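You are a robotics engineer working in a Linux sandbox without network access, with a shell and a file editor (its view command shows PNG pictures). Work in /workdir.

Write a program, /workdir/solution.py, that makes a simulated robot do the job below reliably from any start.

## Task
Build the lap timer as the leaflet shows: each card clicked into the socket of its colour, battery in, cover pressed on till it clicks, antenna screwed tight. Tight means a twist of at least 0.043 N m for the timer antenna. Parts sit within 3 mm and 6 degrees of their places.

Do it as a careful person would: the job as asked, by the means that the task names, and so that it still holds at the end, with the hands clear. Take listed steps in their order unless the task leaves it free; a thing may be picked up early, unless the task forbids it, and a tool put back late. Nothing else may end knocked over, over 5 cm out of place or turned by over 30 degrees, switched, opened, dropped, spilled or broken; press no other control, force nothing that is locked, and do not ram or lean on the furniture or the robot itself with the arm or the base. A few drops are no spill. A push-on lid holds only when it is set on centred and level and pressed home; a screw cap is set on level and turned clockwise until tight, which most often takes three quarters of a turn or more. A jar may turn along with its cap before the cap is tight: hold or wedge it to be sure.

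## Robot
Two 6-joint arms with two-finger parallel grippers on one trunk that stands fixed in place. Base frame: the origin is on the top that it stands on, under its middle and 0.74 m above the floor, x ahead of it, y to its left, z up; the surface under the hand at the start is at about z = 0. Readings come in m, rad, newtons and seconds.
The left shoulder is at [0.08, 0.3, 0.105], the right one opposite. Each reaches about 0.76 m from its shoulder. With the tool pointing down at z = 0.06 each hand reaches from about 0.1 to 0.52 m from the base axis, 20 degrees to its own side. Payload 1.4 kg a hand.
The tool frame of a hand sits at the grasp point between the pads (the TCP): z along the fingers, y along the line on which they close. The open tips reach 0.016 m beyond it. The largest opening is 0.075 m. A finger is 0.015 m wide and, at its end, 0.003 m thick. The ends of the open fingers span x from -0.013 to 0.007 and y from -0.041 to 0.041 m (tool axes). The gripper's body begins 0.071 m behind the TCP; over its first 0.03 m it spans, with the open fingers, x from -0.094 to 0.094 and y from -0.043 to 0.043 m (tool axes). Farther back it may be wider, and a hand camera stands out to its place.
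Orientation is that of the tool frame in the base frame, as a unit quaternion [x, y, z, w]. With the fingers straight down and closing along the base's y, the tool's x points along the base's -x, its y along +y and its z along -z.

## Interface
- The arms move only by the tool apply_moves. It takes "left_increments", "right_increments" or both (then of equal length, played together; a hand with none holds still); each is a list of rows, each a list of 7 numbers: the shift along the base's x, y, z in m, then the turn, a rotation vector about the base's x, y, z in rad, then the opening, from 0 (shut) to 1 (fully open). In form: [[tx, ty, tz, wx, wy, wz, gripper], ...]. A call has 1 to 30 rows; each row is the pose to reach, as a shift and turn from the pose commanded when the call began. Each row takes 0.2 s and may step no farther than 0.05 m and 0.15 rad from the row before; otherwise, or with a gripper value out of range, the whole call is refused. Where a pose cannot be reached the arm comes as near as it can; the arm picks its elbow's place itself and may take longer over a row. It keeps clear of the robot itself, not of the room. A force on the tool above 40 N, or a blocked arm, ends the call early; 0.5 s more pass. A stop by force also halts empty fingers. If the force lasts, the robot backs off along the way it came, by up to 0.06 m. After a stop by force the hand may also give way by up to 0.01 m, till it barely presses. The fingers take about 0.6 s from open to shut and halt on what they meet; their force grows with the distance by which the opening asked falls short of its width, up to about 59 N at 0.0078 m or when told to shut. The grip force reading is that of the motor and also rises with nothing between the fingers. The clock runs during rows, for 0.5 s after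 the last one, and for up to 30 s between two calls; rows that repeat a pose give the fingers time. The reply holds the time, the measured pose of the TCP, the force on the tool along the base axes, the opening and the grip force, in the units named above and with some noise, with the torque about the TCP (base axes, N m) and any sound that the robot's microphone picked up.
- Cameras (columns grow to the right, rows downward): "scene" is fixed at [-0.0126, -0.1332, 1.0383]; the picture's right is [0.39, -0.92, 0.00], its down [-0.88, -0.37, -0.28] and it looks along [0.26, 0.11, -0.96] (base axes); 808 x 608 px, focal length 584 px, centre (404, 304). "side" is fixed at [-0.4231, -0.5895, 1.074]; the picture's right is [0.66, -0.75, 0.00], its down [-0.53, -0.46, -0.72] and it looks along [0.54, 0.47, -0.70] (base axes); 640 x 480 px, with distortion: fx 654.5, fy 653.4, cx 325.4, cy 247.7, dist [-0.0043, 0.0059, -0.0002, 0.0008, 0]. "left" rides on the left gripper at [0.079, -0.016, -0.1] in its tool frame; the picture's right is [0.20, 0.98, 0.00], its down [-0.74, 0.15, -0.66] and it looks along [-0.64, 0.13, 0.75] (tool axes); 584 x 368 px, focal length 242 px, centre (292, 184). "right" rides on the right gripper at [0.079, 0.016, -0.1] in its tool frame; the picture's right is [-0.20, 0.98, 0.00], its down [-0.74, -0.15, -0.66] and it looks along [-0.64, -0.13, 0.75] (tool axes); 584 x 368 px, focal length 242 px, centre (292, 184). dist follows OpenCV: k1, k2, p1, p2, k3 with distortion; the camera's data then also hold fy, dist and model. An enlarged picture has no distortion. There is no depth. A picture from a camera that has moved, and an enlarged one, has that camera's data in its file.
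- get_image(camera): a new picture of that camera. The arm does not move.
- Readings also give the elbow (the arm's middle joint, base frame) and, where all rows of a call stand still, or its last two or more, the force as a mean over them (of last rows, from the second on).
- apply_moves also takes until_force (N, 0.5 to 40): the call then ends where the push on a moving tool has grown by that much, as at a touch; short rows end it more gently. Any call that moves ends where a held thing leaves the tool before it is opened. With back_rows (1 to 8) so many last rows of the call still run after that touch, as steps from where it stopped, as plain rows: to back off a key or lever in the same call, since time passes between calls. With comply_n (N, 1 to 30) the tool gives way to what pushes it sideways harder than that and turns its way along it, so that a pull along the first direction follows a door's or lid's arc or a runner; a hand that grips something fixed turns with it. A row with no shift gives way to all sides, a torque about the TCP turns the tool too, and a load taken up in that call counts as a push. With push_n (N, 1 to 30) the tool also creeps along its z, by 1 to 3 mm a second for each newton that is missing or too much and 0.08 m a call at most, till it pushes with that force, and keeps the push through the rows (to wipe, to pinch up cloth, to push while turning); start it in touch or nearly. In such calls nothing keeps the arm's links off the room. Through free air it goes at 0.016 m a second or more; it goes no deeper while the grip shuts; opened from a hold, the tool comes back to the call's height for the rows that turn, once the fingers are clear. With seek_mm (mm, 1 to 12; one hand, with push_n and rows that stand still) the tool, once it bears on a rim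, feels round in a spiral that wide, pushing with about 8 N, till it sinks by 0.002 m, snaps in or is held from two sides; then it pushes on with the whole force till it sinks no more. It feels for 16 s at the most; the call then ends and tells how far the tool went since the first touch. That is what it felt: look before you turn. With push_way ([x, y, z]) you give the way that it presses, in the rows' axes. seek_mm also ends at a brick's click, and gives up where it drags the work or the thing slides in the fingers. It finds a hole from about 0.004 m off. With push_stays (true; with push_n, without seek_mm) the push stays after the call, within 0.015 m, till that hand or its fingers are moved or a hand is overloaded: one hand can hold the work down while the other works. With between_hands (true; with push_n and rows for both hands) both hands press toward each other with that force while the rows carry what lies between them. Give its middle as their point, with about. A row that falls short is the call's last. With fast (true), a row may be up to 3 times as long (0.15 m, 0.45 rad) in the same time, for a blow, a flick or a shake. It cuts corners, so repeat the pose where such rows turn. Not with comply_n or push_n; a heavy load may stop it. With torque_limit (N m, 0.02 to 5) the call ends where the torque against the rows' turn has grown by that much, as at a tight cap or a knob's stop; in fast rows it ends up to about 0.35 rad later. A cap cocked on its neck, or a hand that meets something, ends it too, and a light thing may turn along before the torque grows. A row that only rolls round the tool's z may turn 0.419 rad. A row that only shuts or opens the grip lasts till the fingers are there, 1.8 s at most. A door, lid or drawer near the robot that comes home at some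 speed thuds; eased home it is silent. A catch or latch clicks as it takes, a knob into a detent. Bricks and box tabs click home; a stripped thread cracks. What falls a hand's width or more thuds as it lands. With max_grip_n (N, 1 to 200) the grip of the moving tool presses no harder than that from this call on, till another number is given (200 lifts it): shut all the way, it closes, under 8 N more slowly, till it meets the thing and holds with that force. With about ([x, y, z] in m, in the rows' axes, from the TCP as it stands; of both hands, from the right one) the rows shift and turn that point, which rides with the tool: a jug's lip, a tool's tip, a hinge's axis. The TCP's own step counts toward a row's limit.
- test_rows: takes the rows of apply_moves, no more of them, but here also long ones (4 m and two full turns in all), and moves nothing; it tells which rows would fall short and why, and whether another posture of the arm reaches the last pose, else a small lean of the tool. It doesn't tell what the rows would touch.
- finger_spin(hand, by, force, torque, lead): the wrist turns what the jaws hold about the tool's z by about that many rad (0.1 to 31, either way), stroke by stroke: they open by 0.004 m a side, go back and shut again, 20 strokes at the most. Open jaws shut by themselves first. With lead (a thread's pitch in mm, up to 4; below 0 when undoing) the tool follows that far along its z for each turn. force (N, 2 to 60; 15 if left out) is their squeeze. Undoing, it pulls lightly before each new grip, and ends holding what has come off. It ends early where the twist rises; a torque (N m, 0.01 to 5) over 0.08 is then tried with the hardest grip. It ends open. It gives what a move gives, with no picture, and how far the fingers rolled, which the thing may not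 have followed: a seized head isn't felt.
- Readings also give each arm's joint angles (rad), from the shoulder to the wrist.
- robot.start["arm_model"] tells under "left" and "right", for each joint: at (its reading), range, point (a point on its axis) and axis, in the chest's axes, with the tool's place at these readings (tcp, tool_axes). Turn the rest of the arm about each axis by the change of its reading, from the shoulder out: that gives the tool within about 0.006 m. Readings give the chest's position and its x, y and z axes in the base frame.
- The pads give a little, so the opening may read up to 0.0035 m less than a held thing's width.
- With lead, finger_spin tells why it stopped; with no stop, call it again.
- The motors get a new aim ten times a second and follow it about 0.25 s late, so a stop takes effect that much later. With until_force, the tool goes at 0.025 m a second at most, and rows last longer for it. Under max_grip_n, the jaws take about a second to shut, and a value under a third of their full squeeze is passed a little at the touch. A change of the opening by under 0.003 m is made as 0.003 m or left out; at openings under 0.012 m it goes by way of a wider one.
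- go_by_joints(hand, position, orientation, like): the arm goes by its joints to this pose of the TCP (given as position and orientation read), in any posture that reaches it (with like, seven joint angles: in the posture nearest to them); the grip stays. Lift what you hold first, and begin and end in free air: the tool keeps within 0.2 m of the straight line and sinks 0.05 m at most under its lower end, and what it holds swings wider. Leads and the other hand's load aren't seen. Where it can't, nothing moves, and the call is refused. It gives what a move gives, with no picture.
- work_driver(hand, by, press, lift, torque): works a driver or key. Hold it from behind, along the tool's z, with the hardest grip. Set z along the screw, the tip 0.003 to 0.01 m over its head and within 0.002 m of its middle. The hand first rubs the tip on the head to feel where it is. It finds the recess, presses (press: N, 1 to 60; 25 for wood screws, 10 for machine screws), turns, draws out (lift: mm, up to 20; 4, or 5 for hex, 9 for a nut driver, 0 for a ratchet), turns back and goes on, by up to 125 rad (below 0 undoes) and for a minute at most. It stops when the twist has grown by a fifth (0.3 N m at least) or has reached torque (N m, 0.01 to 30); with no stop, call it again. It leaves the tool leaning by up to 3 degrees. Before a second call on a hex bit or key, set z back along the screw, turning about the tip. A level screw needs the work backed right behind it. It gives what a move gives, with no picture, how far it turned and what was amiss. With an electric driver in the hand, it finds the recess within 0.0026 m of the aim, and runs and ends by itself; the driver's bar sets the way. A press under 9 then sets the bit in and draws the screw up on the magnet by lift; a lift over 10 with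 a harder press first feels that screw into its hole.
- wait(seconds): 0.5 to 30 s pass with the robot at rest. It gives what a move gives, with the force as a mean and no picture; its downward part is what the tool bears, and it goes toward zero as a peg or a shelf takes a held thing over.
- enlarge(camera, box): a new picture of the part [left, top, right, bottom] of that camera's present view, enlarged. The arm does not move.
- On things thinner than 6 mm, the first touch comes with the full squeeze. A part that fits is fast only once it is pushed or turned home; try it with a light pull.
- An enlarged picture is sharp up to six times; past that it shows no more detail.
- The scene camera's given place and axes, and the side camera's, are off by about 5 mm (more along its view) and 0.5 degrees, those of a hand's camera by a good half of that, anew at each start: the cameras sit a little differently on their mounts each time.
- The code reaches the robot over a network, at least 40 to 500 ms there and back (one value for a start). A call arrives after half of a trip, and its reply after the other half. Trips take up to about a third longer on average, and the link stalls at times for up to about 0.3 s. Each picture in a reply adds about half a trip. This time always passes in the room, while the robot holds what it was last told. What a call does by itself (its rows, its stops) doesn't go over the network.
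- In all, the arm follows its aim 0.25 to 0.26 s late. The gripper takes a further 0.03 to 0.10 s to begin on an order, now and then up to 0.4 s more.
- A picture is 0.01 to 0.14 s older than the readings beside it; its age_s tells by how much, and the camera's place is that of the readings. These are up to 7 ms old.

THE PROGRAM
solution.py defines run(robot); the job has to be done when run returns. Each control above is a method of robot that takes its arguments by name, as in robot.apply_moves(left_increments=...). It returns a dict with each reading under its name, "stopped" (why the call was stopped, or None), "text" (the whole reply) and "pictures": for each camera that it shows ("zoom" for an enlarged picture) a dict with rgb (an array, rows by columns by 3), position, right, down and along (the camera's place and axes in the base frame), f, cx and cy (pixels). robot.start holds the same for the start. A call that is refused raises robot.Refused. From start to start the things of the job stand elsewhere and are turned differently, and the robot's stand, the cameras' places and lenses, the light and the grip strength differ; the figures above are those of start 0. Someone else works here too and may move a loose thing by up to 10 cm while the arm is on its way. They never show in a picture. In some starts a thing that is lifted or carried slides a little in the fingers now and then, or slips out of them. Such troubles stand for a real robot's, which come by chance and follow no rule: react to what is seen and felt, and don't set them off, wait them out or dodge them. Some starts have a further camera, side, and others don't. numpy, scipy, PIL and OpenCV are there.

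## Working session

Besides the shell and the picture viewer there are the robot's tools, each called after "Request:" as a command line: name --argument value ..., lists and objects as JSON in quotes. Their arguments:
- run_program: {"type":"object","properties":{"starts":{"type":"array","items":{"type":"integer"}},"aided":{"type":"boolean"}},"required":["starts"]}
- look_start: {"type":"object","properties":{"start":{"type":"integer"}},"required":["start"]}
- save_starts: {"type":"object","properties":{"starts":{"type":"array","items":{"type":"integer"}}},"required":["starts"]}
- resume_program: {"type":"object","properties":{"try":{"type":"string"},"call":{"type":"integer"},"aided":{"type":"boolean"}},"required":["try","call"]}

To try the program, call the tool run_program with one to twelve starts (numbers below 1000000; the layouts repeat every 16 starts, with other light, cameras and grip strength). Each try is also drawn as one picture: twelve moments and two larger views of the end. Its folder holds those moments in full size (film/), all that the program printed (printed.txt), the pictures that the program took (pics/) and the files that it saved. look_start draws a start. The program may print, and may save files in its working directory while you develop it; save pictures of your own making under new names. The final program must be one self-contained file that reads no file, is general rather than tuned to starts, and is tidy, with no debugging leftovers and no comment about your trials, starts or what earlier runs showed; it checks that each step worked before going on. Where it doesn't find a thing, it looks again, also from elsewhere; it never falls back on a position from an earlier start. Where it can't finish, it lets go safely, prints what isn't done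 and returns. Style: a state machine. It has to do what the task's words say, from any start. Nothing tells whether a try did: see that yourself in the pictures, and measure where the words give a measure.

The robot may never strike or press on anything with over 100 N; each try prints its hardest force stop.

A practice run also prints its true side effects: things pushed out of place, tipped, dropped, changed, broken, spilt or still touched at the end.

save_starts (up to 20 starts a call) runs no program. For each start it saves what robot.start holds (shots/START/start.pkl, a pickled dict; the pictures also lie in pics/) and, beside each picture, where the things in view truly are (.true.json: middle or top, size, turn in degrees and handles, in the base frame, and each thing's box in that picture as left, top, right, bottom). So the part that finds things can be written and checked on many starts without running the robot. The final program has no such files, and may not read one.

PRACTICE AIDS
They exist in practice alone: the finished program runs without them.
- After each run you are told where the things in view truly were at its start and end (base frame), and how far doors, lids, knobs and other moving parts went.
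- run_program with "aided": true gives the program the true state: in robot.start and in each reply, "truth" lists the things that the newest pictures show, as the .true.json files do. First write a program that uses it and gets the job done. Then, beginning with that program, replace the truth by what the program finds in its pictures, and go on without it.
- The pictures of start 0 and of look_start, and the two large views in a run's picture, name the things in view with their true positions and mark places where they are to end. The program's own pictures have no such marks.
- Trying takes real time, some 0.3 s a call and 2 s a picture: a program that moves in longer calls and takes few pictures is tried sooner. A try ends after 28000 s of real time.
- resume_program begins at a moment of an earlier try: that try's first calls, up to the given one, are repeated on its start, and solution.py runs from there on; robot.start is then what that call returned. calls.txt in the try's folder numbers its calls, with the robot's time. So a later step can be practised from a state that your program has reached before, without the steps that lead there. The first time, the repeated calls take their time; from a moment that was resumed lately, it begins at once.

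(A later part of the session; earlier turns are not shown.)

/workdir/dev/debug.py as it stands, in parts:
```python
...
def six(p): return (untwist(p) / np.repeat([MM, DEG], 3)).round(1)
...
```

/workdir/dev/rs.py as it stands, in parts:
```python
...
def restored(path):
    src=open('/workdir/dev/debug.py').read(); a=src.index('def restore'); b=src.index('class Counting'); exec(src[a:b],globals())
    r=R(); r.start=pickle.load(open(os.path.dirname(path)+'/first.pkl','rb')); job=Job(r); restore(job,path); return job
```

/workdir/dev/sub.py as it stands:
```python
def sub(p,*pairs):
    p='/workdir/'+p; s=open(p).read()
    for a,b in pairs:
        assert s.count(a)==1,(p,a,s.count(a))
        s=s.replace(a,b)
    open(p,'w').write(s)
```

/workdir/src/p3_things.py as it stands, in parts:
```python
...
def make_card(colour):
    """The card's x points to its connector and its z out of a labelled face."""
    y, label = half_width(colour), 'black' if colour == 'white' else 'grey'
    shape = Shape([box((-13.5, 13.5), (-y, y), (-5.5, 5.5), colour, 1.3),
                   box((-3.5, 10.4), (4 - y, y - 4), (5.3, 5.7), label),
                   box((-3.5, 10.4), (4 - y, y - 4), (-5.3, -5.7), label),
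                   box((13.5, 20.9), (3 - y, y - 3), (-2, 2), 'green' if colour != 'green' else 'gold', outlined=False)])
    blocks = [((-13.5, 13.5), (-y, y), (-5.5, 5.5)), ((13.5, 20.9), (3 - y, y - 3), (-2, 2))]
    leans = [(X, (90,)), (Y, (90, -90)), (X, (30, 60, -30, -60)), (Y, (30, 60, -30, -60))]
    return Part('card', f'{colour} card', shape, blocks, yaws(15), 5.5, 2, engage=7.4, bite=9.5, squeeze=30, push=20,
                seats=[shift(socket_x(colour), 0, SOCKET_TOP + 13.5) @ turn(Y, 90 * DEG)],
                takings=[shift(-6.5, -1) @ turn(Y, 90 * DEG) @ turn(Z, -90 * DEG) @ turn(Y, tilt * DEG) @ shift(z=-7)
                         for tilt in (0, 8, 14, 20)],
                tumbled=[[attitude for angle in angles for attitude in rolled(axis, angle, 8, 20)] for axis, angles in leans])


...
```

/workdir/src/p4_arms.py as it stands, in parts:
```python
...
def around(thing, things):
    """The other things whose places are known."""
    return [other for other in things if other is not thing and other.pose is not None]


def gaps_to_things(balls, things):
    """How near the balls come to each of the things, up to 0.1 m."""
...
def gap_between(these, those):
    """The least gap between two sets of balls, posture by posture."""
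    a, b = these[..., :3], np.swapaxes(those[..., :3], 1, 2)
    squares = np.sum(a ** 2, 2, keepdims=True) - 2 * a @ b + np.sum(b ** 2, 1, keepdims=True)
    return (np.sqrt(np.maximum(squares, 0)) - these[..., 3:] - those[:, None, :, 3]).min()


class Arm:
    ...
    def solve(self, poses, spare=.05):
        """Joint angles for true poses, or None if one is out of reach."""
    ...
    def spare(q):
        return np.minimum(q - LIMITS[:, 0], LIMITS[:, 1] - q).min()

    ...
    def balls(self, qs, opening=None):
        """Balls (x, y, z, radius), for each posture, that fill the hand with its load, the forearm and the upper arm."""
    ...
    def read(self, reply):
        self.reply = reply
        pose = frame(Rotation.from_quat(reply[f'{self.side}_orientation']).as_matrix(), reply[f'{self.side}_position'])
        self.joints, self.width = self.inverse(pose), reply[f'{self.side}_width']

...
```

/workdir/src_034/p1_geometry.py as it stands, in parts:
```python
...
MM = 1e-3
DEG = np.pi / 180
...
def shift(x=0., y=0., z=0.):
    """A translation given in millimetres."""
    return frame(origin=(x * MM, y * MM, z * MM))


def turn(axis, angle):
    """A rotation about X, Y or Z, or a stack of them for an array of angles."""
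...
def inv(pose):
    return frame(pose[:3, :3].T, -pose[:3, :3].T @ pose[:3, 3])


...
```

```bash
cd /workdir; grep -v "fit#" runs/038_start66/log.txt | sed -n 5,40p | cut -c1-220; grep -n -B8 -A8 "no free way" runs/038_start66/log.txt | grep -v "fit#"| cut -c1-260;  grep -n -B8 -A8 "no free way" runs/038_start82/log.txt | grep -v "fit#"| cut -c1-260
```

```text
  offsets [(array([-0.3,  0.4, -0.2,  1.6, -0. , -1.4]), array([-7.6,  4.1, -6.9,  0.4, -0.7,  0.2])), (array([-0.2,  0.6,  0.9, -2. , -1.8,  1.6]), array([-19. ,   1.9,   0.9,  -0.3,  -0.5,  -0.3]))] timer [179.4 246.3 
CHOOSE  call=53 t=82 real=183
APPROACH red card call=56 t=90 real=190
    grip right 0.044 -> 0.044 0.0
    grip plan right score 7.1 direct True open 0.044 tilt 12 [ 0.121 -0.005  0.018] [-0.8 -0.6  0.2] None
FIND red card call=60 t=97 real=198
APPROACH red card call=63 t=102 real=208
    grip plan right score 9.9 direct True open 0.044 tilt 0 [ 0.175 -0.064  0.018] [-0.8 -0.6 -0. ] None
    grip plan right score 9.9 direct True open 0.044 tilt 0 [ 0.175 -0.064  0.017] [-0.8 -0.6 -0. ] None
GRASP red card call=67 t=108 real=218
    grip right 0 -> 0.0291 26.6
HAND_OVER red card call=73 t=117 real=228
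    grip left 0 -> 0.0101 55.6
    grip right 0.046 -> 0.0462 0.0
ALIGN red card call=87 t=137 real=257
INSERT red card call=98 t=157 real=288
   down [-4.6 -1.1  0.2 -0.  -0.1 -0.2] [2.3, 0.7, 6.3]
PRESS red card call=99 t=159 real=290
    note left 160.0 ["left hand out of reach, approached as far as the arm can: row 4 (row 4: the arm would meet the robot's body; short by 0.0 m and 0.0 rad)", 'heard: snap'] None
   pushed 20 [ 2.   0.6  0.  -0.  -0.1 -0. ] [3.5, 0.4, 14.1]
   eased [ 0.5 -0.5 -0.2 -0.   0.  -0.2] [-0.1, 0.0, 0.2]
    grip left 0.019 -> 0.019 0.1
CHECK red card call=104 t=165 real=299
   check 0.6276150627615062 [ 0.4 -0.5 -0.   0.2 -0.4 -0. ]
CHOOSE red card call=106 t=165 real=305
APPROACH yellow card call=109 t=176 real=314
    grip plan left score 3.1 direct False open 0.048 tilt 29 [0.231 0.15  0.023] [-0.9  0.   0.5] None
    grip plan left score 3.1 direct False open 0.048 tilt 29 [0.231 0.15  0.023] [-0.9  0.   0.5] None
GRASP yellow card call=113 t=180 real=322
    grip left 0 -> 0.0334 26.9
LAY_DOWN yellow card call=120 t=189 real=330
    grip left 0.0484 -> 0.0485 0.1
APPROACH yellow card call=125 t=197 real=340
    test 17 right hand would fall short: row 10, 11, 12, 13, 14, 15, 16, 17 (row 10: the arm would meet the other arm; short by 0.011 m and 0.035 rad; no clear posture reaches the last pose from here; it does with the to
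    grip plan right score 9.9 direct True open 0.044 tilt 0 [0.19  0.054 0.018] [-0.1 -1.   0. ] None
    grip plan right score 9.9 direct True open 0.044 tilt 0 [0.19  0.054 0.018] [-0.1 -1.  -0. ] None
280-    test 19 right hand would fall short: row 14, 15, 16, 17, 18, 19 (row 14: joint 6 at its end (1 is at the shoulder); short by 0.014 m and 3.089 rad; another posture of the arm reaches the last pose)
281-    grip plan right score 6.0 direct False open 0.068 tilt 0 [ 0.083 -0.126  0.031] [ 1.  -0.2 -0. ] None
283-    grip plan right score 6.0 direct False open 0.068 tilt 0 [ 0.083 -0.126  0.031] [ 1.  -0.2 -0. ] None
284-GRASP cover call=428 t=658 real=980
285-    grip right 0 -> 0.0536 43.0
287-LAY_DOWN cover call=435 t=668 real=991
288:  !! Trouble('there is no free way for the right hand')
289-RECOVER cover call=435 t=668 real=1006
290-LAY_DOWN cover call=436 t=683 real=1022
292-    grip right 0.068 -> 0.0675 0.0
293-APPROACH cover call=442 t=702 real=1056
294-    test 18 left hand would fall short: row 13, 14, 15, 16, 17, 18 (row 13: the arm would meet the other arm; short by 0.034 m and 0.122 rad; no clear posture reaches the last pose from here)
295-    grip plan left score 10.0 direct True open 0.068 tilt 0 [ 0.113 -0.03   0.031] [ 0.1  1.  -0. ] None
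345-    test 19 right hand would fall short: row 14, 15, 16, 17, 18, 19 (row 14: joint 6 at its end (1 is at the shoulder); short by 0.015 m and 3.107 rad; another posture of the arm reaches the last pose)
346-    grip plan right score 6.0 direct False open 0.068 tilt 0 [ 0.112 -0.13   0.031] [ 1.  -0.2 -0. ] None
348-    grip plan right score 6.0 direct False open 0.068 tilt 0 [ 0.112 -0.13   0.031] [ 1.  -0.2 -0. ] None
349-GRASP cover call=492 t=777 real=1162
350-    grip right 0 -> 0.0533 40.7
352-LAY_DOWN cover call=497 t=786 real=1170
353:  !! Trouble('there is no free way for the right hand')
354-RECOVER cover call=497 t=786 real=1181
355-LAY_DOWN cover call=498 t=799 real=1197
357-    grip right 0.068 -> 0.0684 0.0
358-APPROACH cover call=507 t=821 real=1235
359-    test 16 left hand would fall short: row 11, 12, 13, 14, 15, 16 (row 11: the arm would meet the other arm; short by 0.051 m and 0.052 rad; no clear posture reaches the last pose from here)
360-    grip plan left score 10.0 direct True open 0.068 tilt 0 [ 0.246 -0.066  0.031] [-1.  -0.2 -0. ] None
```

```bash
cd /workdir; cat src/p4*.py
```

```text
# -------------------------------------------------------------------------------------------- arms

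LIMITS = np.array([(-2.583, 3.019), (-1.536, 2.059), (.035, 3.054), (-1.536, 1.536), (.035, 3.107), (-2.059, 2.059)])
STICTION = np.array([4, 10, 9, 4, 6, 6]) * 1e-3  # how far each joint trails its aim, rad
REST = np.array([-.8, -.6, 1.9, 1.2, 1.57, 0])
FULL_OPENING = 75 * MM
ELBOW_ROOM = 32 * MM  # the robot keeps its arms about this far apart by itself
TIPS = 16  # mm from the tool's origin to the fingertips


class Trouble(Exception):
    """A step did not work out."""


class Blocked(Trouble):
    """A hand met something before it got where it should."""


@functools.lru_cache(64)
def hand_balls(width, sign):
    """Balls (x, y, z, radius) that fill the hand, in the tool frame."""
    balls = [(x, y * max(25, width / 2 / MM + 8), -86, 22) for x in (-75, -45, -15) for y in (-1, 0, 1)]
    balls += [(-44, 0, -125, 38), (-44, 0, -170, 38),
              (92, -16 * sign, -106, 22), (55, -10 * sign, -108, 14), (22, -5 * sign, -108, 14)]
    for z in (14.5, 11, 7, 3, -1, -5, -10, -16, -24, -34, -50):
        back, front, thick = (np.interp(z, (-68, -40, -10, 14.5), edge)
                              for edge in ((-88, -53, -24.3, -6), (11, 9.2, 8.3, 7.5), (28, 17, 6.4, 3)))
        balls += [(x, side * (width / MM + thick) / 2, z, thick / 2) for side in (1, -1)
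                  for x in np.linspace(back + thick / 2, front - thick / 2, 4)]
    return np.array(balls) * MM


def surface(thing):
    """Points all over a thing's blocks, in its own frame."""
    return np.array([point for spans in thing.blocks for point in itertools.product(
        *(np.linspace(*span, 2 + int(np.ptp(span) / (20 * MM))) for span in spans))])


def around(thing, things):
    """The other things whose places are known."""
    return [other for other in things if other is not thing and other.pose is not None]


def gaps_to_things(balls, things):
    """How near the balls come to each of the things, up to 0.1 m."""
    gaps, balls = [], balls.reshape(-1, 4)
    for thing in things:
        local, low, high = carry(inv(thing.pose), balls[:, :3]), thing.blocks[..., 0], thing.blocks[..., 1]
        near = np.all((local > thing.low - .1) & (local < thing.high + .1), 1)
        outside = np.maximum(low[:, None] - local[near], local[near] - high[:, None])
        gaps.append(np.min(np.linalg.norm(np.maximum(outside, 0), axis=-1) + np.minimum(outside.max(-1), 0) - balls[near, 3], initial=.1))
    return gaps


def as_balls(points):
    return np.pad(points, ((0, 0), (0, 1)))


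def gap_between(these, those):
    """The least gap between two sets of balls, posture by posture."""
    a, b = these[..., :3], np.swapaxes(those[..., :3], 1, 2)
    squares = np.sum(a ** 2, 2, keepdims=True) - 2 * a @ b + np.sum(b ** 2, 1, keepdims=True)
    return (np.sqrt(np.maximum(squares, 0)) - these[..., 3:] - those[:, None, :, 3]).min()


class Arm:
    """One arm. Joint angles are in terms of its readings. Poses are true ones, through the joints' offsets and
    a correction: that of its stand, or one that its camera has found for the place where the hand is at work."""

    def __init__(self, robot, side, things):
        self.robot, self.side, self.things = robot, side, things
        self.sign = 1 if side == 'left' else -1
        self.other, self.rng = None, np.random.default_rng(0)
        self.offsets, self.stand, self.correction = np.zeros(6), np.eye(4), np.eye(4)
        self.held, self.in_hand, self.held_width = None, None, 0
        self.read(robot.start)
        self.mount = inv(self.forward(self.joints)) @ camera_pose(robot.start['pictures'][side])
        self.aim, self.opening, self.adrift, self.heard = self.joints, FULL_OPENING, True, ''

    # Kinematics

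    def links(self, q):
        q = np.moveaxis(q, -1, 0)
        upper = shift(60, 300 * self.sign, 105) @ turn(Z, -self.sign * q[0]) @ shift(20) @ turn(Y, q[1])
        fore = upper @ shift(z=264) @ turn(Y, q[2])
        wrist = fore @ shift(-60, 0, 245) @ turn(Y, q[3])
        cuff = wrist @ shift(z=73.9) @ turn(X, -self.sign * (q[4] - np.pi / 2))
        return upper, fore, wrist, cuff @ turn(Z, -self.sign * q[5]) @ shift(44, 0, 166.3)

    def forward(self, q):
        return self.links(q)[-1]

    def inverse(self, pose):
        cuff = pose[:3, 3] - pose[:3, :3] @ (44 * MM, 0, 166.3 * MM) - (.06, .3 * self.sign, .105)
        swing = np.arctan2(cuff[Y], cuff[X])
        axes = turn(Z, -swing) @ pose
        pitch, yaw = np.arctan2(axes[X, Z], axes[Z, Z]) % (2 * np.pi), np.arcsin(np.clip(-axes[Y, Z], -1, 1))
        axes = turn(X, -yaw) @ turn(Y, -pitch) @ axes
        out, up = np.hypot(*cuff[:2]) - .02 - .0739 * np.sin(pitch), cuff[Z] - .0739 * np.cos(pitch)
        upper, fore = .264, np.hypot(.06, .245)
        cosine = (out ** 2 + up ** 2 - upper ** 2 - fore ** 2) / (2 * upper * fore)
        bend = np.arccos(np.clip(cosine, -1, 1))
        shoulder = np.arctan2(out, up) - np.arctan2(fore * np.sin(bend), upper + fore * np.cos(bend))
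        elbow = bend + np.arctan2(.06, .245) if cosine < .97 else np.nan
        return np.array([-self.sign * swing, shoulder, elbow, pitch - shoulder - elbow,
                         np.pi / 2 - self.sign * yaw, -self.sign * np.arctan2(axes[Y, X], axes[X, X])])

    def solve(self, poses, spare=.05):
        """Joint angles for true poses, or None if one is out of reach."""
        found = []
        for pose in poses:
            found.append(self.inverse(inv(self.correction) @ pose) - self.offsets)
            if not self.spare(found[-1]) >= spare:
                return None
        return np.array(found)

    @staticmethod
    def spare(q):
        return np.minimum(q - LIMITS[:, 0], LIMITS[:, 1] - q).min()

    @property
    def tool(self):
        return self.correction @ self.forward(self.joints + self.offsets)

    # Keeping clear

    def balls(self, qs, opening=None):
        """Balls (x, y, z, radius), for each posture, that fill the hand with its load, the forearm and the upper arm."""
        upper, fore, wrist, tool = self.correction @ np.array(self.links(np.atleast_2d(qs) + self.offsets))
        hand = hand_balls(opening or self.opening or self.width, self.sign)
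        if self.held:
            hand = np.vstack([hand, as_balls(carry(self.in_hand, surface(self.held)))])
        groups = ([(tool, hand)],
                  [(wrist, [(0, 0, z, .046) for z in (0, .04, .074)]),
                   (fore, [(0, 0, 0, .055)] + [(-.06, 0, z, .042) for z in (.04, .09, .14, .19)])],
                  [(upper, [(0, 0, 0, .05)] + [(-.02, 0, z, .046) for z in (.05, .09, .13, .17, .21)])])
        return [np.concatenate([np.dstack([carry(link, np.array(balls)[:, :3]), np.tile(np.array(balls)[:, 3], (len(link), 1))])
                                for link, balls in group], 1) for group in groups]

    def gaps(self, qs, opening=None, ignore=(), alone=False):
        """The least gaps, over some postures, to each thing, the bench, the arm itself and the other arm, which
        is at rest if this one works alone. The bench counts as deeper than it is, the other arm as thicker."""
        hand, forearm, upper_arm = self.balls(qs, opening)
        balls = np.hstack([hand, forearm])
        things = [thing for thing in self.things
                  if thing.pose is not None and thing not in (self.held, self.other.held, *ignore)]
        to_other = gap_between(balls, np.hstack(self.other.balls(REST if alone else self.other.joints))) - ELBOW_ROOM
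        return np.r_[gaps_to_things(balls, things), (balls[..., Z] - balls[..., 3]).min() + 4 * MM, gap_between(hand, upper_arm), to_other]

    def clearance(self, qs, **options):
        return self.gaps(qs, **options).min()

    def spaced(self, way, step, angle=.12):
        """Postures along a chain of them, at most a step and an angle of the tool apart."""
        postures = []
        for a, b in zip(way, way[1:]):
            shares = np.linspace(0, 1, 25)
            tools = self.forward(a + shares[:, None] * (b - a))
            lengths = np.linalg.norm(np.diff(tools[:, :3, 3], axis=0), axis=1) / step
            angles = np.linalg.norm(np.diff(tools[:, :3, :3], axis=0), axis=(1, 2)) / np.sqrt(2) / angle
            effort = np.r_[0, np.cumsum(np.max([lengths, angles, np.full(24, np.abs(b - a).max() / 24 / .15)], 0) + 1e-6)]
            marks = np.linspace(0, effort[-1], int(effort[-1]) + 2)[1:]
            postures += list(a + np.interp(marks, effort, shares)[:, None] * (b - a))
        return np.array(postures)

    def route(self, goal):
        """A chain of postures to the goal that keeps clear of everything known."""
        start, rng = self.joints, self.rng
        at_ends = self.gaps([start, goal]) - MM
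        need = np.minimum(at_ends, np.r_[np.full(len(at_ends) - 3, 20), 45, 10, 20] * MM)
        if np.any(self.gaps(goal) < np.r_[np.zeros(len(need) - 1), -ELBOW_ROOM] + MM):
            raise Trouble(f'the {self.side} hand has no room where it should go')
        for attempt in range(600):
            shares = [[]] + [[.5], [.05], [.95], [.1, .9], [.3, .7]] * 120
            spread = .05 + attempt / 900
            bias = np.array([0, -1, 0, 0, 0, 0]) * spread
            stops = [np.clip(start + share * (goal - start) + bias + rng.normal(0, spread, 6) * (.7, .6, .6, .6, .4, .4),
                             LIMITS[:, 0] + .05, LIMITS[:, 1] - .05) for share in shares[attempt]]
            way = [start, *stops, goal]
            if all(np.all(self.gaps(self.spaced(way, *fineness)) >= need) for fineness in ((.06, .5), (.01, .1))):
                return way
        raise Trouble(f'there is no free way for the {self.side} hand')

    # Moving

    def read(self, reply):
        self.reply = reply
        pose = frame(Rotation.from_quat(reply[f'{self.side}_orientation']).as_matrix(), reply[f'{self.side}_position'])
        self.joints, self.width = self.inverse(pose), reply[f'{self.side}_width']

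    def take(self, reply, freely=True):
        """Takes in a reply, and tells why the arm stopped early, if it did. Unless it ran freely, its aim is no
        longer known exactly."""
        self.read(reply)
        self.heard += ''.join(line for line in reply['text'].splitlines() if line.startswith('heard'))
        stopped = reply['stopped'] or ('out of reach' if 'out of reach' in reply['text'] else None)
        if stopped or not freely:
            self.aim, self.adrift = self.joints, True
        if self.held and self.opening == 0 and self.width < min(self.held_width - 5 * MM, self.held_width / 2):
            part, self.held = self.held, None
            part.lose(self.tool)
            raise Trouble(f'the {part.name} slipped from the {self.side} hand')
        return stopped

    @property
    def clicked(self):
        """Whether something has been heard to click home, and not to come out again."""
        return max(self.heard.rfind('snap'), self.heard.rfind('click')) > self.heard.rfind('pop')

    def rows(self, qs, opening):
        origin = self.forward(self.aim)
        return {f'{self.side}_increments': [
            [*(pose[:3, 3] - origin[:3, 3]).tolist(), *Rotation.from_matrix(pose[:3, :3] @ origin[:3, :3].T).as_rotvec().tolist(),
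             float(min(opening / FULL_OPENING, 1))] for pose in self.forward(np.array(qs))]}

    def meets_body(self, qs, opening):
        """Whether the robot would refuse any of these postures for being too near its own body. That may stay
        open, if it refuses the direct way to them already. It judges by the fingers as they stand."""
        if self.width > opening + 3 * MM:
            self.grip(opening)
        lead_up = list(self.spaced([self.aim, qs[0]], .15, .5)[:-1])
        text = self.robot.test_rows(**self.rows(lead_up + list(qs), opening))['text']
        short = re.search(r'short: row ([\d, ]+)\(.*body', text)
        refused = [int(row) - len(lead_up) for row in short[1].split(',')] if short else []
        return any(row > 0 for row in refused) and (0 not in refused or 'no clear posture' in text)

    def play(self, qs, **options):
        """Runs through postures as rows. Tells why it stopped early, if it did."""
        for first in range(0, len(qs), 30):
            batch = qs[first:first + 30]
            reply = self.robot.apply_moves(**self.rows(batch, self.opening), **options)
            self.aim = batch[-1]
            stopped = self.take(reply, freely='push_n' not in options)
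            if stopped:
                return stopped
        return None

    def grip(self, opening, **options):
        self.opening = opening
        self.play([self.aim] * (7 if opening == 0 else 2), **options)

    def push(self, force, rows=10):
        """Bears straight down."""
        self.play([self.aim] * rows, push_n=force, push_way=[0, 0, -1])

    def ease_off(self):
        """Takes a push off, which would otherwise drive the hand on as it lets go."""
        self.push(1, rows=6)
        self.regain_aim()

    def regain_aim(self):
        """Makes the aim known again by sending the arm to where it is."""
        q = np.clip(self.joints, LIMITS[:, 0] + .02, LIMITS[:, 1] - .02)
        pose = self.forward(q)
        with contextlib.suppress(self.robot.Refused):
            if self.adrift:
                self.take(self.robot.go_by_joints(hand=self.side, position=pose[:3, 3].tolist(), like=np.insert(q, 2, 0).tolist(),
                                                  orientation=Rotation.from_matrix(pose[:3, :3]).as_quat().tolist()))
                self.aim, self.adrift = q, False

    def travel(self, goal):
        """Goes to a posture through free air."""
        for _ in range(3):
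            self.regain_aim()
            stopped = self.play(self.spaced([self.aim] + self.route(goal)[1:], .025 if self.held else .04))
            if stopped not in (None, 'out of reach'):
                raise Trouble(f'the {self.side} arm was stopped: {stopped}')
            if np.abs(self.joints - goal).max() < .05:
                return
            self.adrift = True
        raise Trouble(f'the {self.side} arm did not get where it should')

    def rest(self, swing=REST[0]):
        """Folds up out of the way."""
        goal = np.r_[swing, REST[1:]]
        if np.abs(self.joints - goal).max() > .05:
            self.travel(goal)
        self.correction = self.stand

    def line(self, start, target, step):
        distance, angle = apart(start, target)
        count = int(max(distance, .1 * angle) / step) + 1
        qs = self.solve([blend(start, target, k / count) for k in range(1, count + 1)], spare=.005)
        if qs is None:
            raise Trouble(f'the {self.side} hand cannot reach')
        return qs

    def glide(self, *targets, step=8 * MM, boldness=.7):
        """Goes straight from pose to pose, each joint's aim running ahead by what its friction holds back."""
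        joints, aims = self.joints, [self.aim]
        for start, target in zip((self.tool, *targets), targets):
            qs = self.line(start, target, step)
            way, lead, joints = qs[-1] - joints, aims[-1] - joints, qs[-1]
            wanted = np.sign(way) * np.clip(lead * np.sign(way), boldness * STICTION, 2 * STICTION)
            qs = np.where(np.abs(way) > .0015, qs + wanted, qs - way + .3 * np.clip(lead, -STICTION, STICTION))
            aims += [*self.spaced([aims[-1], qs[0]], .04), *qs[1:]]
        return self.play(aims[1:])

    def settle(self, target, tolerance=MM, point=np.eye(4)):
        """Glides, less boldly each time, until the readings put a point of the tool within the tolerance."""
        for boldness in np.geomspace(.7, .15, 8):
            distance, angle = apart(self.tool @ point, target @ point)
            if distance < tolerance and angle < tolerance / (60 * MM):
                return
            stopped = self.glide(target, boldness=boldness)
            if stopped not in (None, 'out of reach'):
                raise Trouble(f'the {self.side} hand was stopped: {stopped}')
            tolerance *= 1.08
        if apart(self.tool, target)[0] > 4 * MM:
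            raise Blocked(f'the {self.side} hand is blocked')
```

```bash
cd /workdir; cat dev/rs.py; ls runs/038_start82/state*PRESS* | head -3; cat > dev/t1.py <<'E'
exec(open('rs.py').read())
import sys
job = restored(sys.argv[1])
part = job.part; left = job.left
print('in_hand', six(inv(part.takings[2]) ) , six(left.in_hand))
loose = [thing for thing in around(part, job.things) if isinstance(thing, Part) and not thing.fitted]
for tilt in (0,8,12,14,15,16,17,18,20,24,28):
  for bite in (-6.5,):
    taking = shift(bite, -1) @ turn(Y, 90 * DEG) @ turn(Z, -90 * DEG) @ turn(Y, tilt * DEG) @ shift(z=-7)
    for k in range(1):
        for flip in (np.eye(4), turn(X, np.pi)):
            tool = job.timer.pose @ part.seats[0] @ flip @ taking
            out=[]
            for h in (-15,-3,48):
                qs = left.solve([shift(z=h) @ tool], spare=.0)
                if qs is None: out.append(None); continue
                hand,_,upper = left.balls(qs, opening=11*MM)
                out.append((round(gap_between(hand, upper)/MM,1), round(min(gaps_to_things(hand, loose))/MM,1), round(left.spare(qs),2)))
            print(tilt, tool[:3,X].round(1), out)
E
cd dev; OMP_NUM_THREADS=1 python3 t1.py ../runs/038_start82/state0100PRESS.pkl
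```

```text
# offline restore of a saved state
from pl1 import *
import types
def restored(path):
    src=open('/workdir/dev/debug.py').read(); a=src.index('def restore'); b=src.index('class Counting'); exec(src[a:b],globals())
    r=R(); r.start=pickle.load(open(os.path.dirname(path)+'/first.pkl','rb')); job=Job(r); restore(job,path); return job
runs/038_start82/state0100PRESS.pkl
runs/038_start82/state0116PRESS.pkl
runs/038_start82/state0128PRESS.pklTraceback (most recent call last):
  File "/workdir/dev/t1.py", line 5, in <module>
    print('in_hand', six(inv(part.takings[2]) ) , six(left.in_hand))
                     ^^^
NameError: name 'six' is not defined
```

```bash
cd /workdir/dev; sed -i '2a def six(p): return (untwist(p) / np.repeat([MM, DEG], 3)).round(1)' t1.py; OMP_NUM_THREADS=1 python3 t1.py ../runs/038_start82/state0100PRESS.pkl
```

```text
in_hand [ -2.5   0.   13.1  62.1 -79.5  79.5] [ -3.1  -0.2  12.6  62.  -80.2  79.4]
0 [-1. -0. -0.] [(np.float64(-29.6), np.float64(30.0), np.float64(0.53)), (np.float64(-18.3), np.float64(39.5), np.float64(0.48)), (np.float64(4.2), np.float64(75.2), np.float64(0.26))]
0 [1. 0. 0.] [None, None, None]
8 [-1.  -0.   0.1] [(np.float64(-12.2), np.float64(13.5), np.float64(0.48)), (np.float64(-4.8), np.float64(23.3), np.float64(0.42)), (np.float64(11.3), np.float64(64.2), np.float64(0.2))]
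8 [1.  0.  0.1] [None, None, None]
12 [-1.  -0.   0.2] [(np.float64(-3.3), np.float64(5.1), np.float64(0.45)), (np.float64(1.1), np.float64(15.2), np.float64(0.39)), (np.float64(15.1), np.float64(58.7), np.float64(0.17))]
12 [1.  0.  0.2] [None, None, None]
14 [-1.  -0.   0.2] [(np.float64(0.4), np.float64(1.0), np.float64(0.43)), (np.float64(4.2), np.float64(11.1), np.float64(0.38)), (np.float64(15.5), np.float64(55.9), np.float64(0.16))]
14 [1.  0.  0.2] [None, None, None]
15 [-1.  -0.   0.3] [(np.float64(1.8), np.float64(-1.1), np.float64(0.42)), (np.float64(5.7), np.float64(9.1), np.float64(0.37)), (np.float64(15.7), np.float64(54.5), np.float64(0.15))]
15 [1.  0.  0.3] [None, None, None]
16 [-1.  -0.   0.3] [(np.float64(3.3), np.float64(-3.2), np.float64(0.42)), (np.float64(7.2), np.float64(7.0), np.float64(0.36)), (np.float64(15.9), np.float64(53.2), np.float64(0.14))]
16 [1.  0.  0.3] [None, None, None]
17 [-1.  -0.   0.3] [(np.float64(4.8), np.float64(-5.3), np.float64(0.41)), (np.float64(8.2), np.float64(5.0), np.float64(0.35)), (np.float64(16.1), np.float64(51.8), np.float64(0.14))]
17 [1.  0.  0.3] [None, None, None]
18 [-1.  -0.   0.3] [(np.float64(6.3), np.float64(-7.3), np.float64(0.4)), (np.float64(8.8), np.float64(2.9), np.float64(0.35)), (np.float64(16.4), np.float64(50.5), np.float64(0.13))]
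18 [1.  0.  0.3] [None, None, None]
20 [-0.9 -0.   0.3] [(np.float64(9.3), np.float64(-11.4), np.float64(0.38)), (np.float64(10.0), np.float64(-1.2), np.float64(0.33)), (np.float64(16.9), np.float64(47.8), np.float64(0.11))]
20 [0.9 0.  0.3] [None, None, None]
24 [-0.9 -0.   0.4] [(np.float64(13.5), np.float64(-18.4), np.float64(0.35)), (np.float64(12.9), np.float64(-9.4), np.float64(0.3)), (np.float64(18.1), np.float64(41.2), np.float64(0.08))]
24 [0.9 0.  0.4] [None, None, None]
28 [-0.9 -0.   0.5] [(np.float64(16.2), np.float64(-22.0), np.float64(0.31)), (np.float64(16.0), np.float64(-17.5), np.float64(0.26)), (np.float64(19.6), np.float64(33.5), np.float64(0.05))]
28 [0.9 0.  0.5] [None, None, None]
```

```bash
cd /workdir; python3 - <<'E'
exec(open('dev/sub.py').read())
sub('src/p3_things.py',("for tilt in (0, 8, 14, 20)]","for tilt in (0, 8, 12, 16, 20)]"))
E
awk '/APPROACH antenna/{f=1} f' runs/038_start65/log.txt | cut -c1-200 | head -150
```

```text
APPROACH antenna call=209 t=423 real=627
    grip left 0.030600000000000002 -> 0.0303 0.1
    grip plan left score 10.0 direct True open 0.031 tilt 0 [0.34  0.237 0.081] [-0.2 -1.  -0. ] None
      fit#66 [80] antenna q 0.83 n 106 moved [-0.4 -1.1 -0.3  4.   0.1 -2.5] at [338.2 236.4  44.7] 1.0s
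    grip plan left score 9.8 direct True open 0.031 tilt 4 [0.34  0.234 0.081] [ 0.1 -1.  -0.1] None
      fit#67 [81] antenna q 0.81 n 106 moved [-0.1 -0.3 -3.2  3.3  1.   2.3] at [340.  234.9  41.8] 0.6s
    grip plan left score 9.9 direct True open 0.031 tilt 0 [0.34  0.237 0.081] [-0.1 -1.  -0. ] None
      fit#68 [82] antenna q 0.85 n 108 moved [-0.2  0.  -3.8  3.   0.2 -0.8] at [340.6 236.7  41.2] 0.2s
    grip plan left score 9.9 direct True open 0.031 tilt 0 [0.34  0.237 0.081] [ 0.2 -1.  -0. ] None
      fit#69 [83] antenna q 0.74 n 93 moved [-0.4  0.4 -2.5  4.9  1.7  1.5] at [339.6 236.4  42.5] 0.6s
      fit#70 [83] antenna q 0.73 n 91 moved [-0.7  1.1 -0.   1.6  1.5 -0.3] at [339.4 237.   41. ] 0.7s
    grip plan left score 9.6 direct True open 0.031 tilt 5 [0.341 0.234 0.081] [-0.1 -1.  -0.1] None
  !! Trouble('there is no steady view of the antenna')
RECOVER antenna call=223 t=440 real=660
FIND antenna call=223 t=440 real=660
      fit#71 [85] antenna q 0.05 n 6 moved [ 1.   0.8  0.  -1.1  1.4  0. ] at [322.4  41.8  45. ] 0.6s
      fit#72 [86] antenna q 0.84 n 112 moved [-0.9 -0.7 -0.7  0.8 -0.5 -0.1] at [338.6 234.4  44.3] 0.9s
APPROACH antenna call=227 t=447 real=669
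    grip plan left score 10.0 direct True open 0.031 tilt 0 [0.34  0.237 0.081] [ 0.2 -1.  -0. ] None
      fit#73 [87] antenna q 0.74 n 93 moved [ 0.2 -0.5  0.1  3.9  1.4  0.8] at [338.  236.2  45.1] 0.9s
      fit#74 [87] antenna q 0.75 n 96 moved [-1.8 -0.6  2.8  1.6  0.6  1. ] at [338.3 235.4  43.8] 1.0s
    grip plan left score 9.9 direct True open 0.031 tilt 0 [0.34  0.237 0.081] [ 0.2 -1.  -0. ] None
GRASP antenna call=231 t=454 real=681
    grip left 0 -> 0.0158 21.1
  FORCED DROP antenna GRASP [339. 237.  53.]
      fit#75 [88] antenna q 0.37 n 37 moved [ 0.3  0.5 -0.5  0.9 -0.6 -0. ] at [338.4 236.8  52.8] 0.3s
ALIGN antenna call=242 t=472 real=697
      fit#76 [89] antenna q 0.28 n 28 moved [ 0.4  0.5 -0.9  0.2 -0.7 -0. ] at [212.3 249.2  88.9] 0.5s
      fit#77 [91] timer q 0.96 n 80 moved [-0.6  0.3 -0.9 -0.   0.1  0.1] at [207.5 142.1   1.1] 0.2s
      fit#78 [90, 91] antenna q 0.38 n 73 moved [ 0.   0.9 -1.8  0.3 -0.3  0. ] at [207.5 250.2  79.5] 0.9s
      fit#79 [93] timer q 0.96 n 78 moved [ 0.3 -0.6 -0.5 -0.1  0.1 -0. ] at [206.6 141.3   1.5] 0.2s
      fit#80 [92, 93] antenna q 0.47 n 93 moved [ 0.5 -1.  -3.3 -0.4 -0.2 -0. ] at [208.4 251.4  72.1] 1.2s
SET_ON antenna call=261 t=494 real=731
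   pushed [-0.6  0.1  7.   0.3  0.1 -0.4] [-0.7, 1.8, 4.9]
  !! Trouble('the antenna did not go over its stud')
RECOVER antenna call=263 t=498 real=735
    note left 500.5 ['stopped in row 4 (left hand): the held thing left the tool; the commanded pose is now the measured one'] stopped in row 4 (left hand): the held thing left the tool; the commanded
  !! Trouble('the antenna slipped from the left hand')
RECOVER antenna call=264 t=500 real=737
    grip left 0.016 -> 0.016 0.0
FIND antenna call=265 t=502 real=738
      fit#81 [95] antenna q 0.04 n 5 moved [ 1.1  0.8 -0.  -0.5  0.6  0. ] at [322.4  41.8  45. ] 0.9s
      fit#82 [95] antenna q 0.15 n 20 moved [-0.4 -1.8  0.4 -7.1  2.6  0.4] at [334.9  41.1  44.6] 1.0s
      fit#83 [96] antenna q 0.00 n 0 moved [0. 0. 0. 0. 0. 0.] at [338.  235.1  45. ] 0.8s
      fit#84 [97] antenna q 0.63 n 83 moved [-2.5 -4.   3.8  0.8 -0.4 -4.3] at [214.  260.   48.8] 0.9s
      fit#85 [97] antenna q 0.67 n 88 moved [-3.4 -4.5  2.   0.8 -0.4 -4.2] at [214.6 261.   47. ] 0.9s
      fit#86 [97] antenna q 0.30 n 39 moved [-1.3 -0.3 -3.3 -2.  -8.8  0. ] at [210.1 253.8  43.6] 0.9s
      fit#87 [97] antenna q 0.72 n 81 moved [-1.5 -2.9  5.3  0.5 -0.2 -1.8] at [214.7 261.2  46.3] 1.8s
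      fit#88 [98] antenna q 0.67 n 87 moved [-2.7 -4.1  2.4  1.1 -0.7 -4.6] at [214.5 261.   47.4] 0.8s
      fit#89 [98] antenna q 0.27 n 35 moved [-1.4 -0.8 -6.6 -0.9 -2.3  0. ] at [221.5 271.9   5.7] 1.4s
      fit#90 [98] antenna q 0.29 n 38 moved [-0.6 -0.1 -2.4 -0.9 -2.4  0.1] at [221.2 271.4   6.7] 0.7s
      fit#91 [98] antenna q 0.71 n 79 moved [-1.6 -3.1  5.3  0.5 -0.2 -2.1] at [214.7 261.2  46.3] 1.5s
      fit#92 [99] antenna q 0.14 n 18 moved [-0.3  1.2  0.   8.9  2.  -0.1] at [202.8 202.5  45. ] 0.6s
      fit#93 [99] antenna q 0.05 n 7 moved [ 0.6  1.4 -2.4 -1.   0.2  0. ] at [193.7 190.7   7.8] 0.6s
      fit#94 [99] antenna q 0.17 n 22 moved [ 0.2  0.9 -0.1  0.5  2.5  0.2] at [203.2 203.    7.5] 0.6s
APPROACH antenna call=273 t=505 real=787
    grip plan left score 9.8 direct True open 0.031 tilt 0 [0.217 0.264 0.081] [-1.   0.1 -0. ] None
      fit#95 [100] antenna q 0.46 n 60 moved [-4.6 -0.6  0.3 -1.   0.3 -0.2] at [217.  251.9  45.3] 0.7s
      fit#96 [100] antenna q 0.40 n 52 moved [  3.1 -11.7   1.1  -1.2   0.7   2.1] at [218.3 251.9  42.1] 0.9s
      fit#97 [100] antenna q 0.07 n 10 moved [ 1.  -0.8 -1.4 -1.9  0.2 -0. ] at [232.3 278.7  41.9] 0.9s
      fit#98 [100] antenna q 0.44 n 46 moved [-0.1  0.   0.8  0.2 -0.7  0.3] at [216.9 252.   46.1] 2.3s
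FIND antenna call=276 t=534 real=801
      fit#99 [102] antenna q 0.04 n 5 moved [ 1.1  0.9 -0.  -0.7  0.9 -0. ] at [322.3  41.9  45. ] 0.7s
      fit#100 [102] antenna q 0.16 n 21 moved [-0.4 -1.8  0.3 -7.2  2.6  0.4] at [334.9  41.1  44.6] 0.6s
      fit#101 [103] antenna q 0.00 n 0 moved [0. 0. 0. 0. 0. 0.] at [338.  235.1  45. ] 0.7s
      fit#102 [104] antenna q 0.63 n 83 moved [-2.6 -4.   3.7  0.6 -0.3 -4.4] at [213.9 260.   48.7] 0.8s
      fit#103 [104] antenna q 0.61 n 80 moved [-3.3 -4.2  2.6  1.7 -0.9 -4.2] at [214.7 261.3  47.6] 0.7s
      fit#104 [104] antenna q 0.24 n 32 moved [ 0.4 -0.2  0.2 -1.6  3.3 -0.1] at [211.9 256.7  45.4] 0.9s
      fit#105 [104] antenna q 0.72 n 81 moved [-1.5 -2.8  5.3  0.5 -0.2 -0.8] at [214.7 261.2  46.3] 1.5s
      fit#106 [105] antenna q 0.65 n 85 moved [-2.7 -4.   2.   0.9 -0.5 -4.4] at [214.6 261.1  47. ] 0.6s
      fit#107 [105] antenna q 0.23 n 31 moved [-0.3 -0.8 -3.2 -1.2  2.1  0.1] at [223.2 274.8   6.9] 0.7s
      fit#108 [105] antenna q 0.28 n 36 moved [-0.7 -0.1 -2.4 -1.  -2.1  0.1] at [221.2 271.4   6.5] 0.8s
      fit#109 [105] antenna q 0.70 n 78 moved [-1.6 -3.   5.4  0.5 -0.3 -2. ] at [214.7 261.2  46.4] 1.4s
      fit#110 [106] antenna q 0.11 n 15 moved [-0.3 -1.3 -0.3 -1.6  0.4  0.4] at [262.5 315.3   7. ] 0.6s
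      fit#111 [106] antenna q 0.19 n 24 moved [-0.5 -0.  -0.1  0.  10.7  0.1] at [254.1 316.9   6.8] 0.8s
APPROACH antenna call=283 t=543 real=851
    grip plan left score 9.8 direct True open 0.031 tilt 0 [0.217 0.263 0.081] [-0.9  0.4 -0. ] None
      fit#112 [107] antenna q 0.45 n 58 moved [-1.5 -0.6  1.2 -0.1  2.1  0.7] at [217.9 248.2  46.2] 1.2s
      fit#113 [107] antenna q 0.52 n 67 moved [  3.  -15.4   2.3  -0.9   0.7   1.4] at [217.9 248.2  43.3] 0.9s
      fit#114 [107] antenna q 0.08 n 10 moved [-1.6  1.7  0.7 -2.1  1.7  0.2] at [206.7 250.5  39.4] 0.9s
      fit#115 [107] antenna q 0.52 n 53 moved [-0.2  0.1  0.9 -0.1 -0.6  1.3] at [217.7 248.3  44.2] 1.7s
    grip plan left score 9.8 direct True open 0.031 tilt 0 [0.219 0.248 0.081] [-0.9  0.4 -0. ] None
GRASP antenna call=287 t=572 real=868
  !! Blocked('the left hand is blocked')
RECOVER antenna call=295 t=589 real=878
FIND antenna call=295 t=589 real=878
      fit#116 [109] antenna q 0.04 n 5 moved [ 1.1  0.9  0.  -0.7  0.9  0. ] at [322.3  41.9  45. ] 0.6s
      fit#117 [109] antenna q 0.15 n 20 moved [-0.4 -1.7  0.3 -7.   2.6  0.2] at [334.9  41.2  44.6] 0.9s
      fit#118 [110] antenna q 0.00 n 0 moved [0. 0. 0. 0. 0. 0.] at [338.  235.1  45. ] 1.3s
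      fit#119 [111] antenna q 0.64 n 83 moved [-2.1 -3.1  2.   0.6 -0.1 -3.5] at [214.4 260.9  47. ] 0.6s
      fit#120 [111] antenna q 0.60 n 79 moved [-2.8 -3.3  1.   1.9 -0.8 -3.7] at [215.2 262.2  46. ] 0.9s
      fit#121 [111] antenna q 0.24 n 32 moved [-0.1 -0.2 -0.5 -1.5  0.3  0. ] at [211.6 256.2  44.9] 0.6s
      fit#122 [111] antenna q 0.65 n 71 moved [-1.3 -2.5  4.3  0.1  0.  -2.3] at [214.8 261.5  45.3] 1.4s
      fit#123 [112] antenna q 0.07 n 9 moved [ 1.2 -0.9 -0.2 -0.3 -0.6  0. ] at [231.2 275.5  44.8] 0.6s
      fit#124 [112] antenna q 0.18 n 24 moved [-0.5 -0.1 -1.8 -2.6 -0.7  0.1] at [242.1 266.3   6.8] 0.6s
      fit#125 [112] antenna q 0.15 n 20 moved [ 0.2 -0.1  2.6 -2.7 -1.7 -0.1] at [241.6 273.6   7.6] 0.6s
      fit#126 [113] antenna q 0.08 n 11 moved [ 0.6  0.   0.4  2.3  2.3 -0.3] at [200.7 205.9  45.4] 0.8s
      fit#127 [113] antenna q 0.03 n 4 moved [ 0.1  0.5 -1.3 -1.7  0.5  0. ] at [189.2 195.3   7.3] 0.9s
      fit#128 [113] antenna q 0.06 n 9 moved [ 0.1  0.5 -1.1  1.8  0.2 -0. ] at [201.3 208.1   7.4] 0.6s
APPROACH antenna call=302 t=592 real=926
    grip plan left score 9.8 direct True open 0.031 tilt 0 [0.217 0.263 0.081] [-0.9  0.4 -0. ] None
      fit#129 [114] antenna q 0.44 n 57 moved [-2.9 -0.3  0.7 -0.2  2.3  0.6] at [217.9 248.6  45.7] 1.5s
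      fit#130 [114] antenna q 0.48 n 62 moved [  2.5 -15.2   1.8  -1.    1.    0.2] at [217.9 248.6  42.8] 0.9s
      fit#131 [114] antenna q 0.08 n 10 moved [-1.1  0.8  0.7  1.6  0.2 -0.1] at [205.1 249.9  40. ] 1.2s
      fit#132 [114] antenna q 0.49 n 48 moved [-0.1  0.   0.8 -0.1 -0.6  0.3] at [217.8 248.6  43.6] 2.1s
FIND antenna call=305 t=621 real=939
      fit#133 [116] antenna q 0.04 n 5 moved [ 1.1  0.9  0.  -0.7  0.9  0. ] at [322.3  41.9  45. ] 0.9s
      fit#134 [116] antenna q 0.16 n 21 moved [-0.4 -1.8  0.4 -7.1  2.6  0.5] at [334.9  41.2  44.6] 1.1s
      fit#135 [117] antenna q 0.00 n 0 moved [0. 0. 0. 0. 0. 0.] at [338.  235.1  45. ] 1.0s
      fit#136 [118] antenna q 0.63 n 82 moved [-2.  -3.   1.7  0.6  0.  -2.7] at [214.5 261.   46.7] 0.9s
      fit#137 [118] antenna q 0.64 n 83 moved [-3.  -3.7  0.2  0.6  0.  -3.4] at [215.  261.8  45.2] 0.9s
      fit#138 [118] antenna q 0.24 n 32 moved [-0.2 -0.2 -0.4 -1.6  0.4 -0.1] at [211.6 256.3  44.8] 0.9s
      fit#139 [118] antenna q 0.66 n 72 moved [-1.4 -2.6  4.9  0.4 -0.  -2.3] at [214.8 261.4  45.9] 1.8s
      fit#140 [119] antenna q 0.07 n 9 moved [ 1.3 -0.6  0.3 -0.5 -0.7 -0.1] at [231.3 275.7  45.3] 0.8s
      fit#141 [119] antenna q 0.17 n 23 moved [-0.5 -0.1 -1.8 -2.6 -0.8  0.1] at [242.  266.3   6.8] 0.7s
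      fit#142 [119] antenna q 0.15 n 20 moved [ 0.2 -0.1  2.5 -2.5 -1.3 -0. ] at [241.7 273.6   7.6] 0.6s
      fit#143 [120] antenna q 0.10 n 14 moved [-0.  -1.3 -0.2 -1.6  0.5  0.6] at [262.5 315.2   7.3] 0.7s
      fit#144 [120] antenna q 0.19 n 24 moved [-0.5 -0.  -0.1 -0.  10.8 -0.1] at [254.1 316.9   6.8] 0.8s
APPROACH antenna call=312 t=630 real=988
    grip plan left score 9.8 direct True open 0.031 tilt 0 [0.217 0.263 0.081] [-0.7  0.7 -0. ] None
      fit#145 [121] antenna q 0.50 n 65 moved [ 0.2 -2.8  1.9 -0.8  0.6  1.7] at [215.  246.1  46.9] 1.2s
      fit#146 [121] antenna q 0.12 n 15 moved [-1.9 -4.9  0.  -0.3 -0.1  0.2] at [214.1 259.1  41. ] 1.2s
      fit#147 [121] antenna q 0.10 n 12 moved [ 1.7  0.6 -0.5 -0.2 -2.4  0.2] at [202.9 249.4  42.7] 0.8s
      fit#148 [121] antenna q 0.52 n 53 moved [-0.5  0.5  1.4  0.  -0.1  0.9] at [214.5 246.5  48.2] 2.1s
    grip plan left score 9.7 direct True open 0.031 tilt 0 [0.216 0.245 0.081] [-0.8  0.6 -0. ] None
      fit#149 [122] antenna q 0.59 n 76 moved [-5.4  2.1  2.4 -0.7 -0.5 -0.8] at [212.6 249.7  47.4] 0.7s
      fit#150 [122] antenna q 0.51 n 66 moved [-0.4  2.7  1.4 -0.1 -0.3 -1.9] at [214.5 248.8  42.3] 0.7s
      fit#151 [122] antenna q 0.04 n 6 moved [-1.1  0.  -0.1 -0.4  0.2  0.3] at [218.  231.   39.9] 0.9s
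      fit#152 [122] antenna q 0.65 n 59 moved [-0.6  0.2  1.2  0.1  0.1  0.2] at [212.  249.9  48.6] 1.7s
    grip plan left score 9.5 direct True open 0.031 tilt 0 [0.216 0.245 0.081] [-0.8  0.7 -0. ] None
GRASP antenna call=319 t=668 real=1019
    grip left 0 -> 0.0155 21.6
      fit#153 [123] antenna q 0.13 n 13 moved [ 0.8  0.5 -1.2  0.2 -2.9 -0. ] at [215.  246.   56.6] 0.4s
ALIGN antenna call=325 t=682 real=1029
      fit#154 [124] antenna q 0.08 n 8 moved [ 2.2  0.   0.7  0.  -1.6  0. ] at [212.2 251.5  89.2] 0.8s
      fit#155 [126] timer q 0.91 n 74 moved [-0.4 -0.1 -0.9 -0.1  0.1  0. ] at [207.1 141.9   1.1] 0.2s
      fit#156 [125, 126] antenna q 0.25 n 44 moved [-0.7  1.7 -2.3  1.4  3.1 -0. ] at [206.  251.4  74.4] 1.1s
      fit#157 [125, 126] antenna q 0.03 n 6 moved [-1.6 -0.3  0.5  0.2 -0.4  0. ] at [195.8 247.5  80.2] 1.1s
      fit#158 [125, 126] antenna q 0.05 n 8 moved [ 0.  -0.1  0.  -0.2  0.6  0. ] at [219.4 252.6  78.6] 1.0s
      fit#159 [125, 126] antenna q 0.03 n 5 moved [ 0.6  0.1 -1.3  0.  -1.3 -0. ] at [186.1 247.7  84.9] 1.4s
      fit#160 [125, 126] antenna q 0.07 n 8 moved [-3.1 -0.1 -0.3  0.1 -0.9  0. ] at [228.2 252.1  82.8] 1.3s
  !! Trouble('the antenna is not seen in the hand')
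RECOVER antenna call=331 t=688 real=1046
ALIGN antenna call=332 t=696 real=1053
      fit#161 [127] antenna q 0.12 n 11 moved [ 2.2  0.2  0.2 -0.1 -0.  -0. ] at [209.1 251.8  88.2] 0.3s
      fit#162 [129] timer q 0.89 n 74 moved [-0.3  0.3 -0.3 -0.   0.1  0. ] at [207.4 141.8   1.7] 0.4s
      fit#163 [128, 129] antenna q 0.21 n 37 moved [-0.1  1.4 -2.4  1.4  3.7 -0. ] at [206.5 251.3  74.3] 1.7s
      fit#164 [128, 129] antenna q 0.03 n 6 moved [ 0.  -0.1  0.4  0.1  0.  -0. ] at [196.4 248.7  79.7] 1.6s
      fit#165 [128, 129] antenna q 0.06 n 8 moved [ 0.7  0.1  0.   0.1 -0.7 -0. ] at [219.5 252.8  78.8] 1.4s
      fit#166 [128, 129] antenna q 0.02 n 4 moved [ 0.2  0.1 -1.  -0.  -0.7 -0. ] at [186.  247.3  85.3] 1.8s
```

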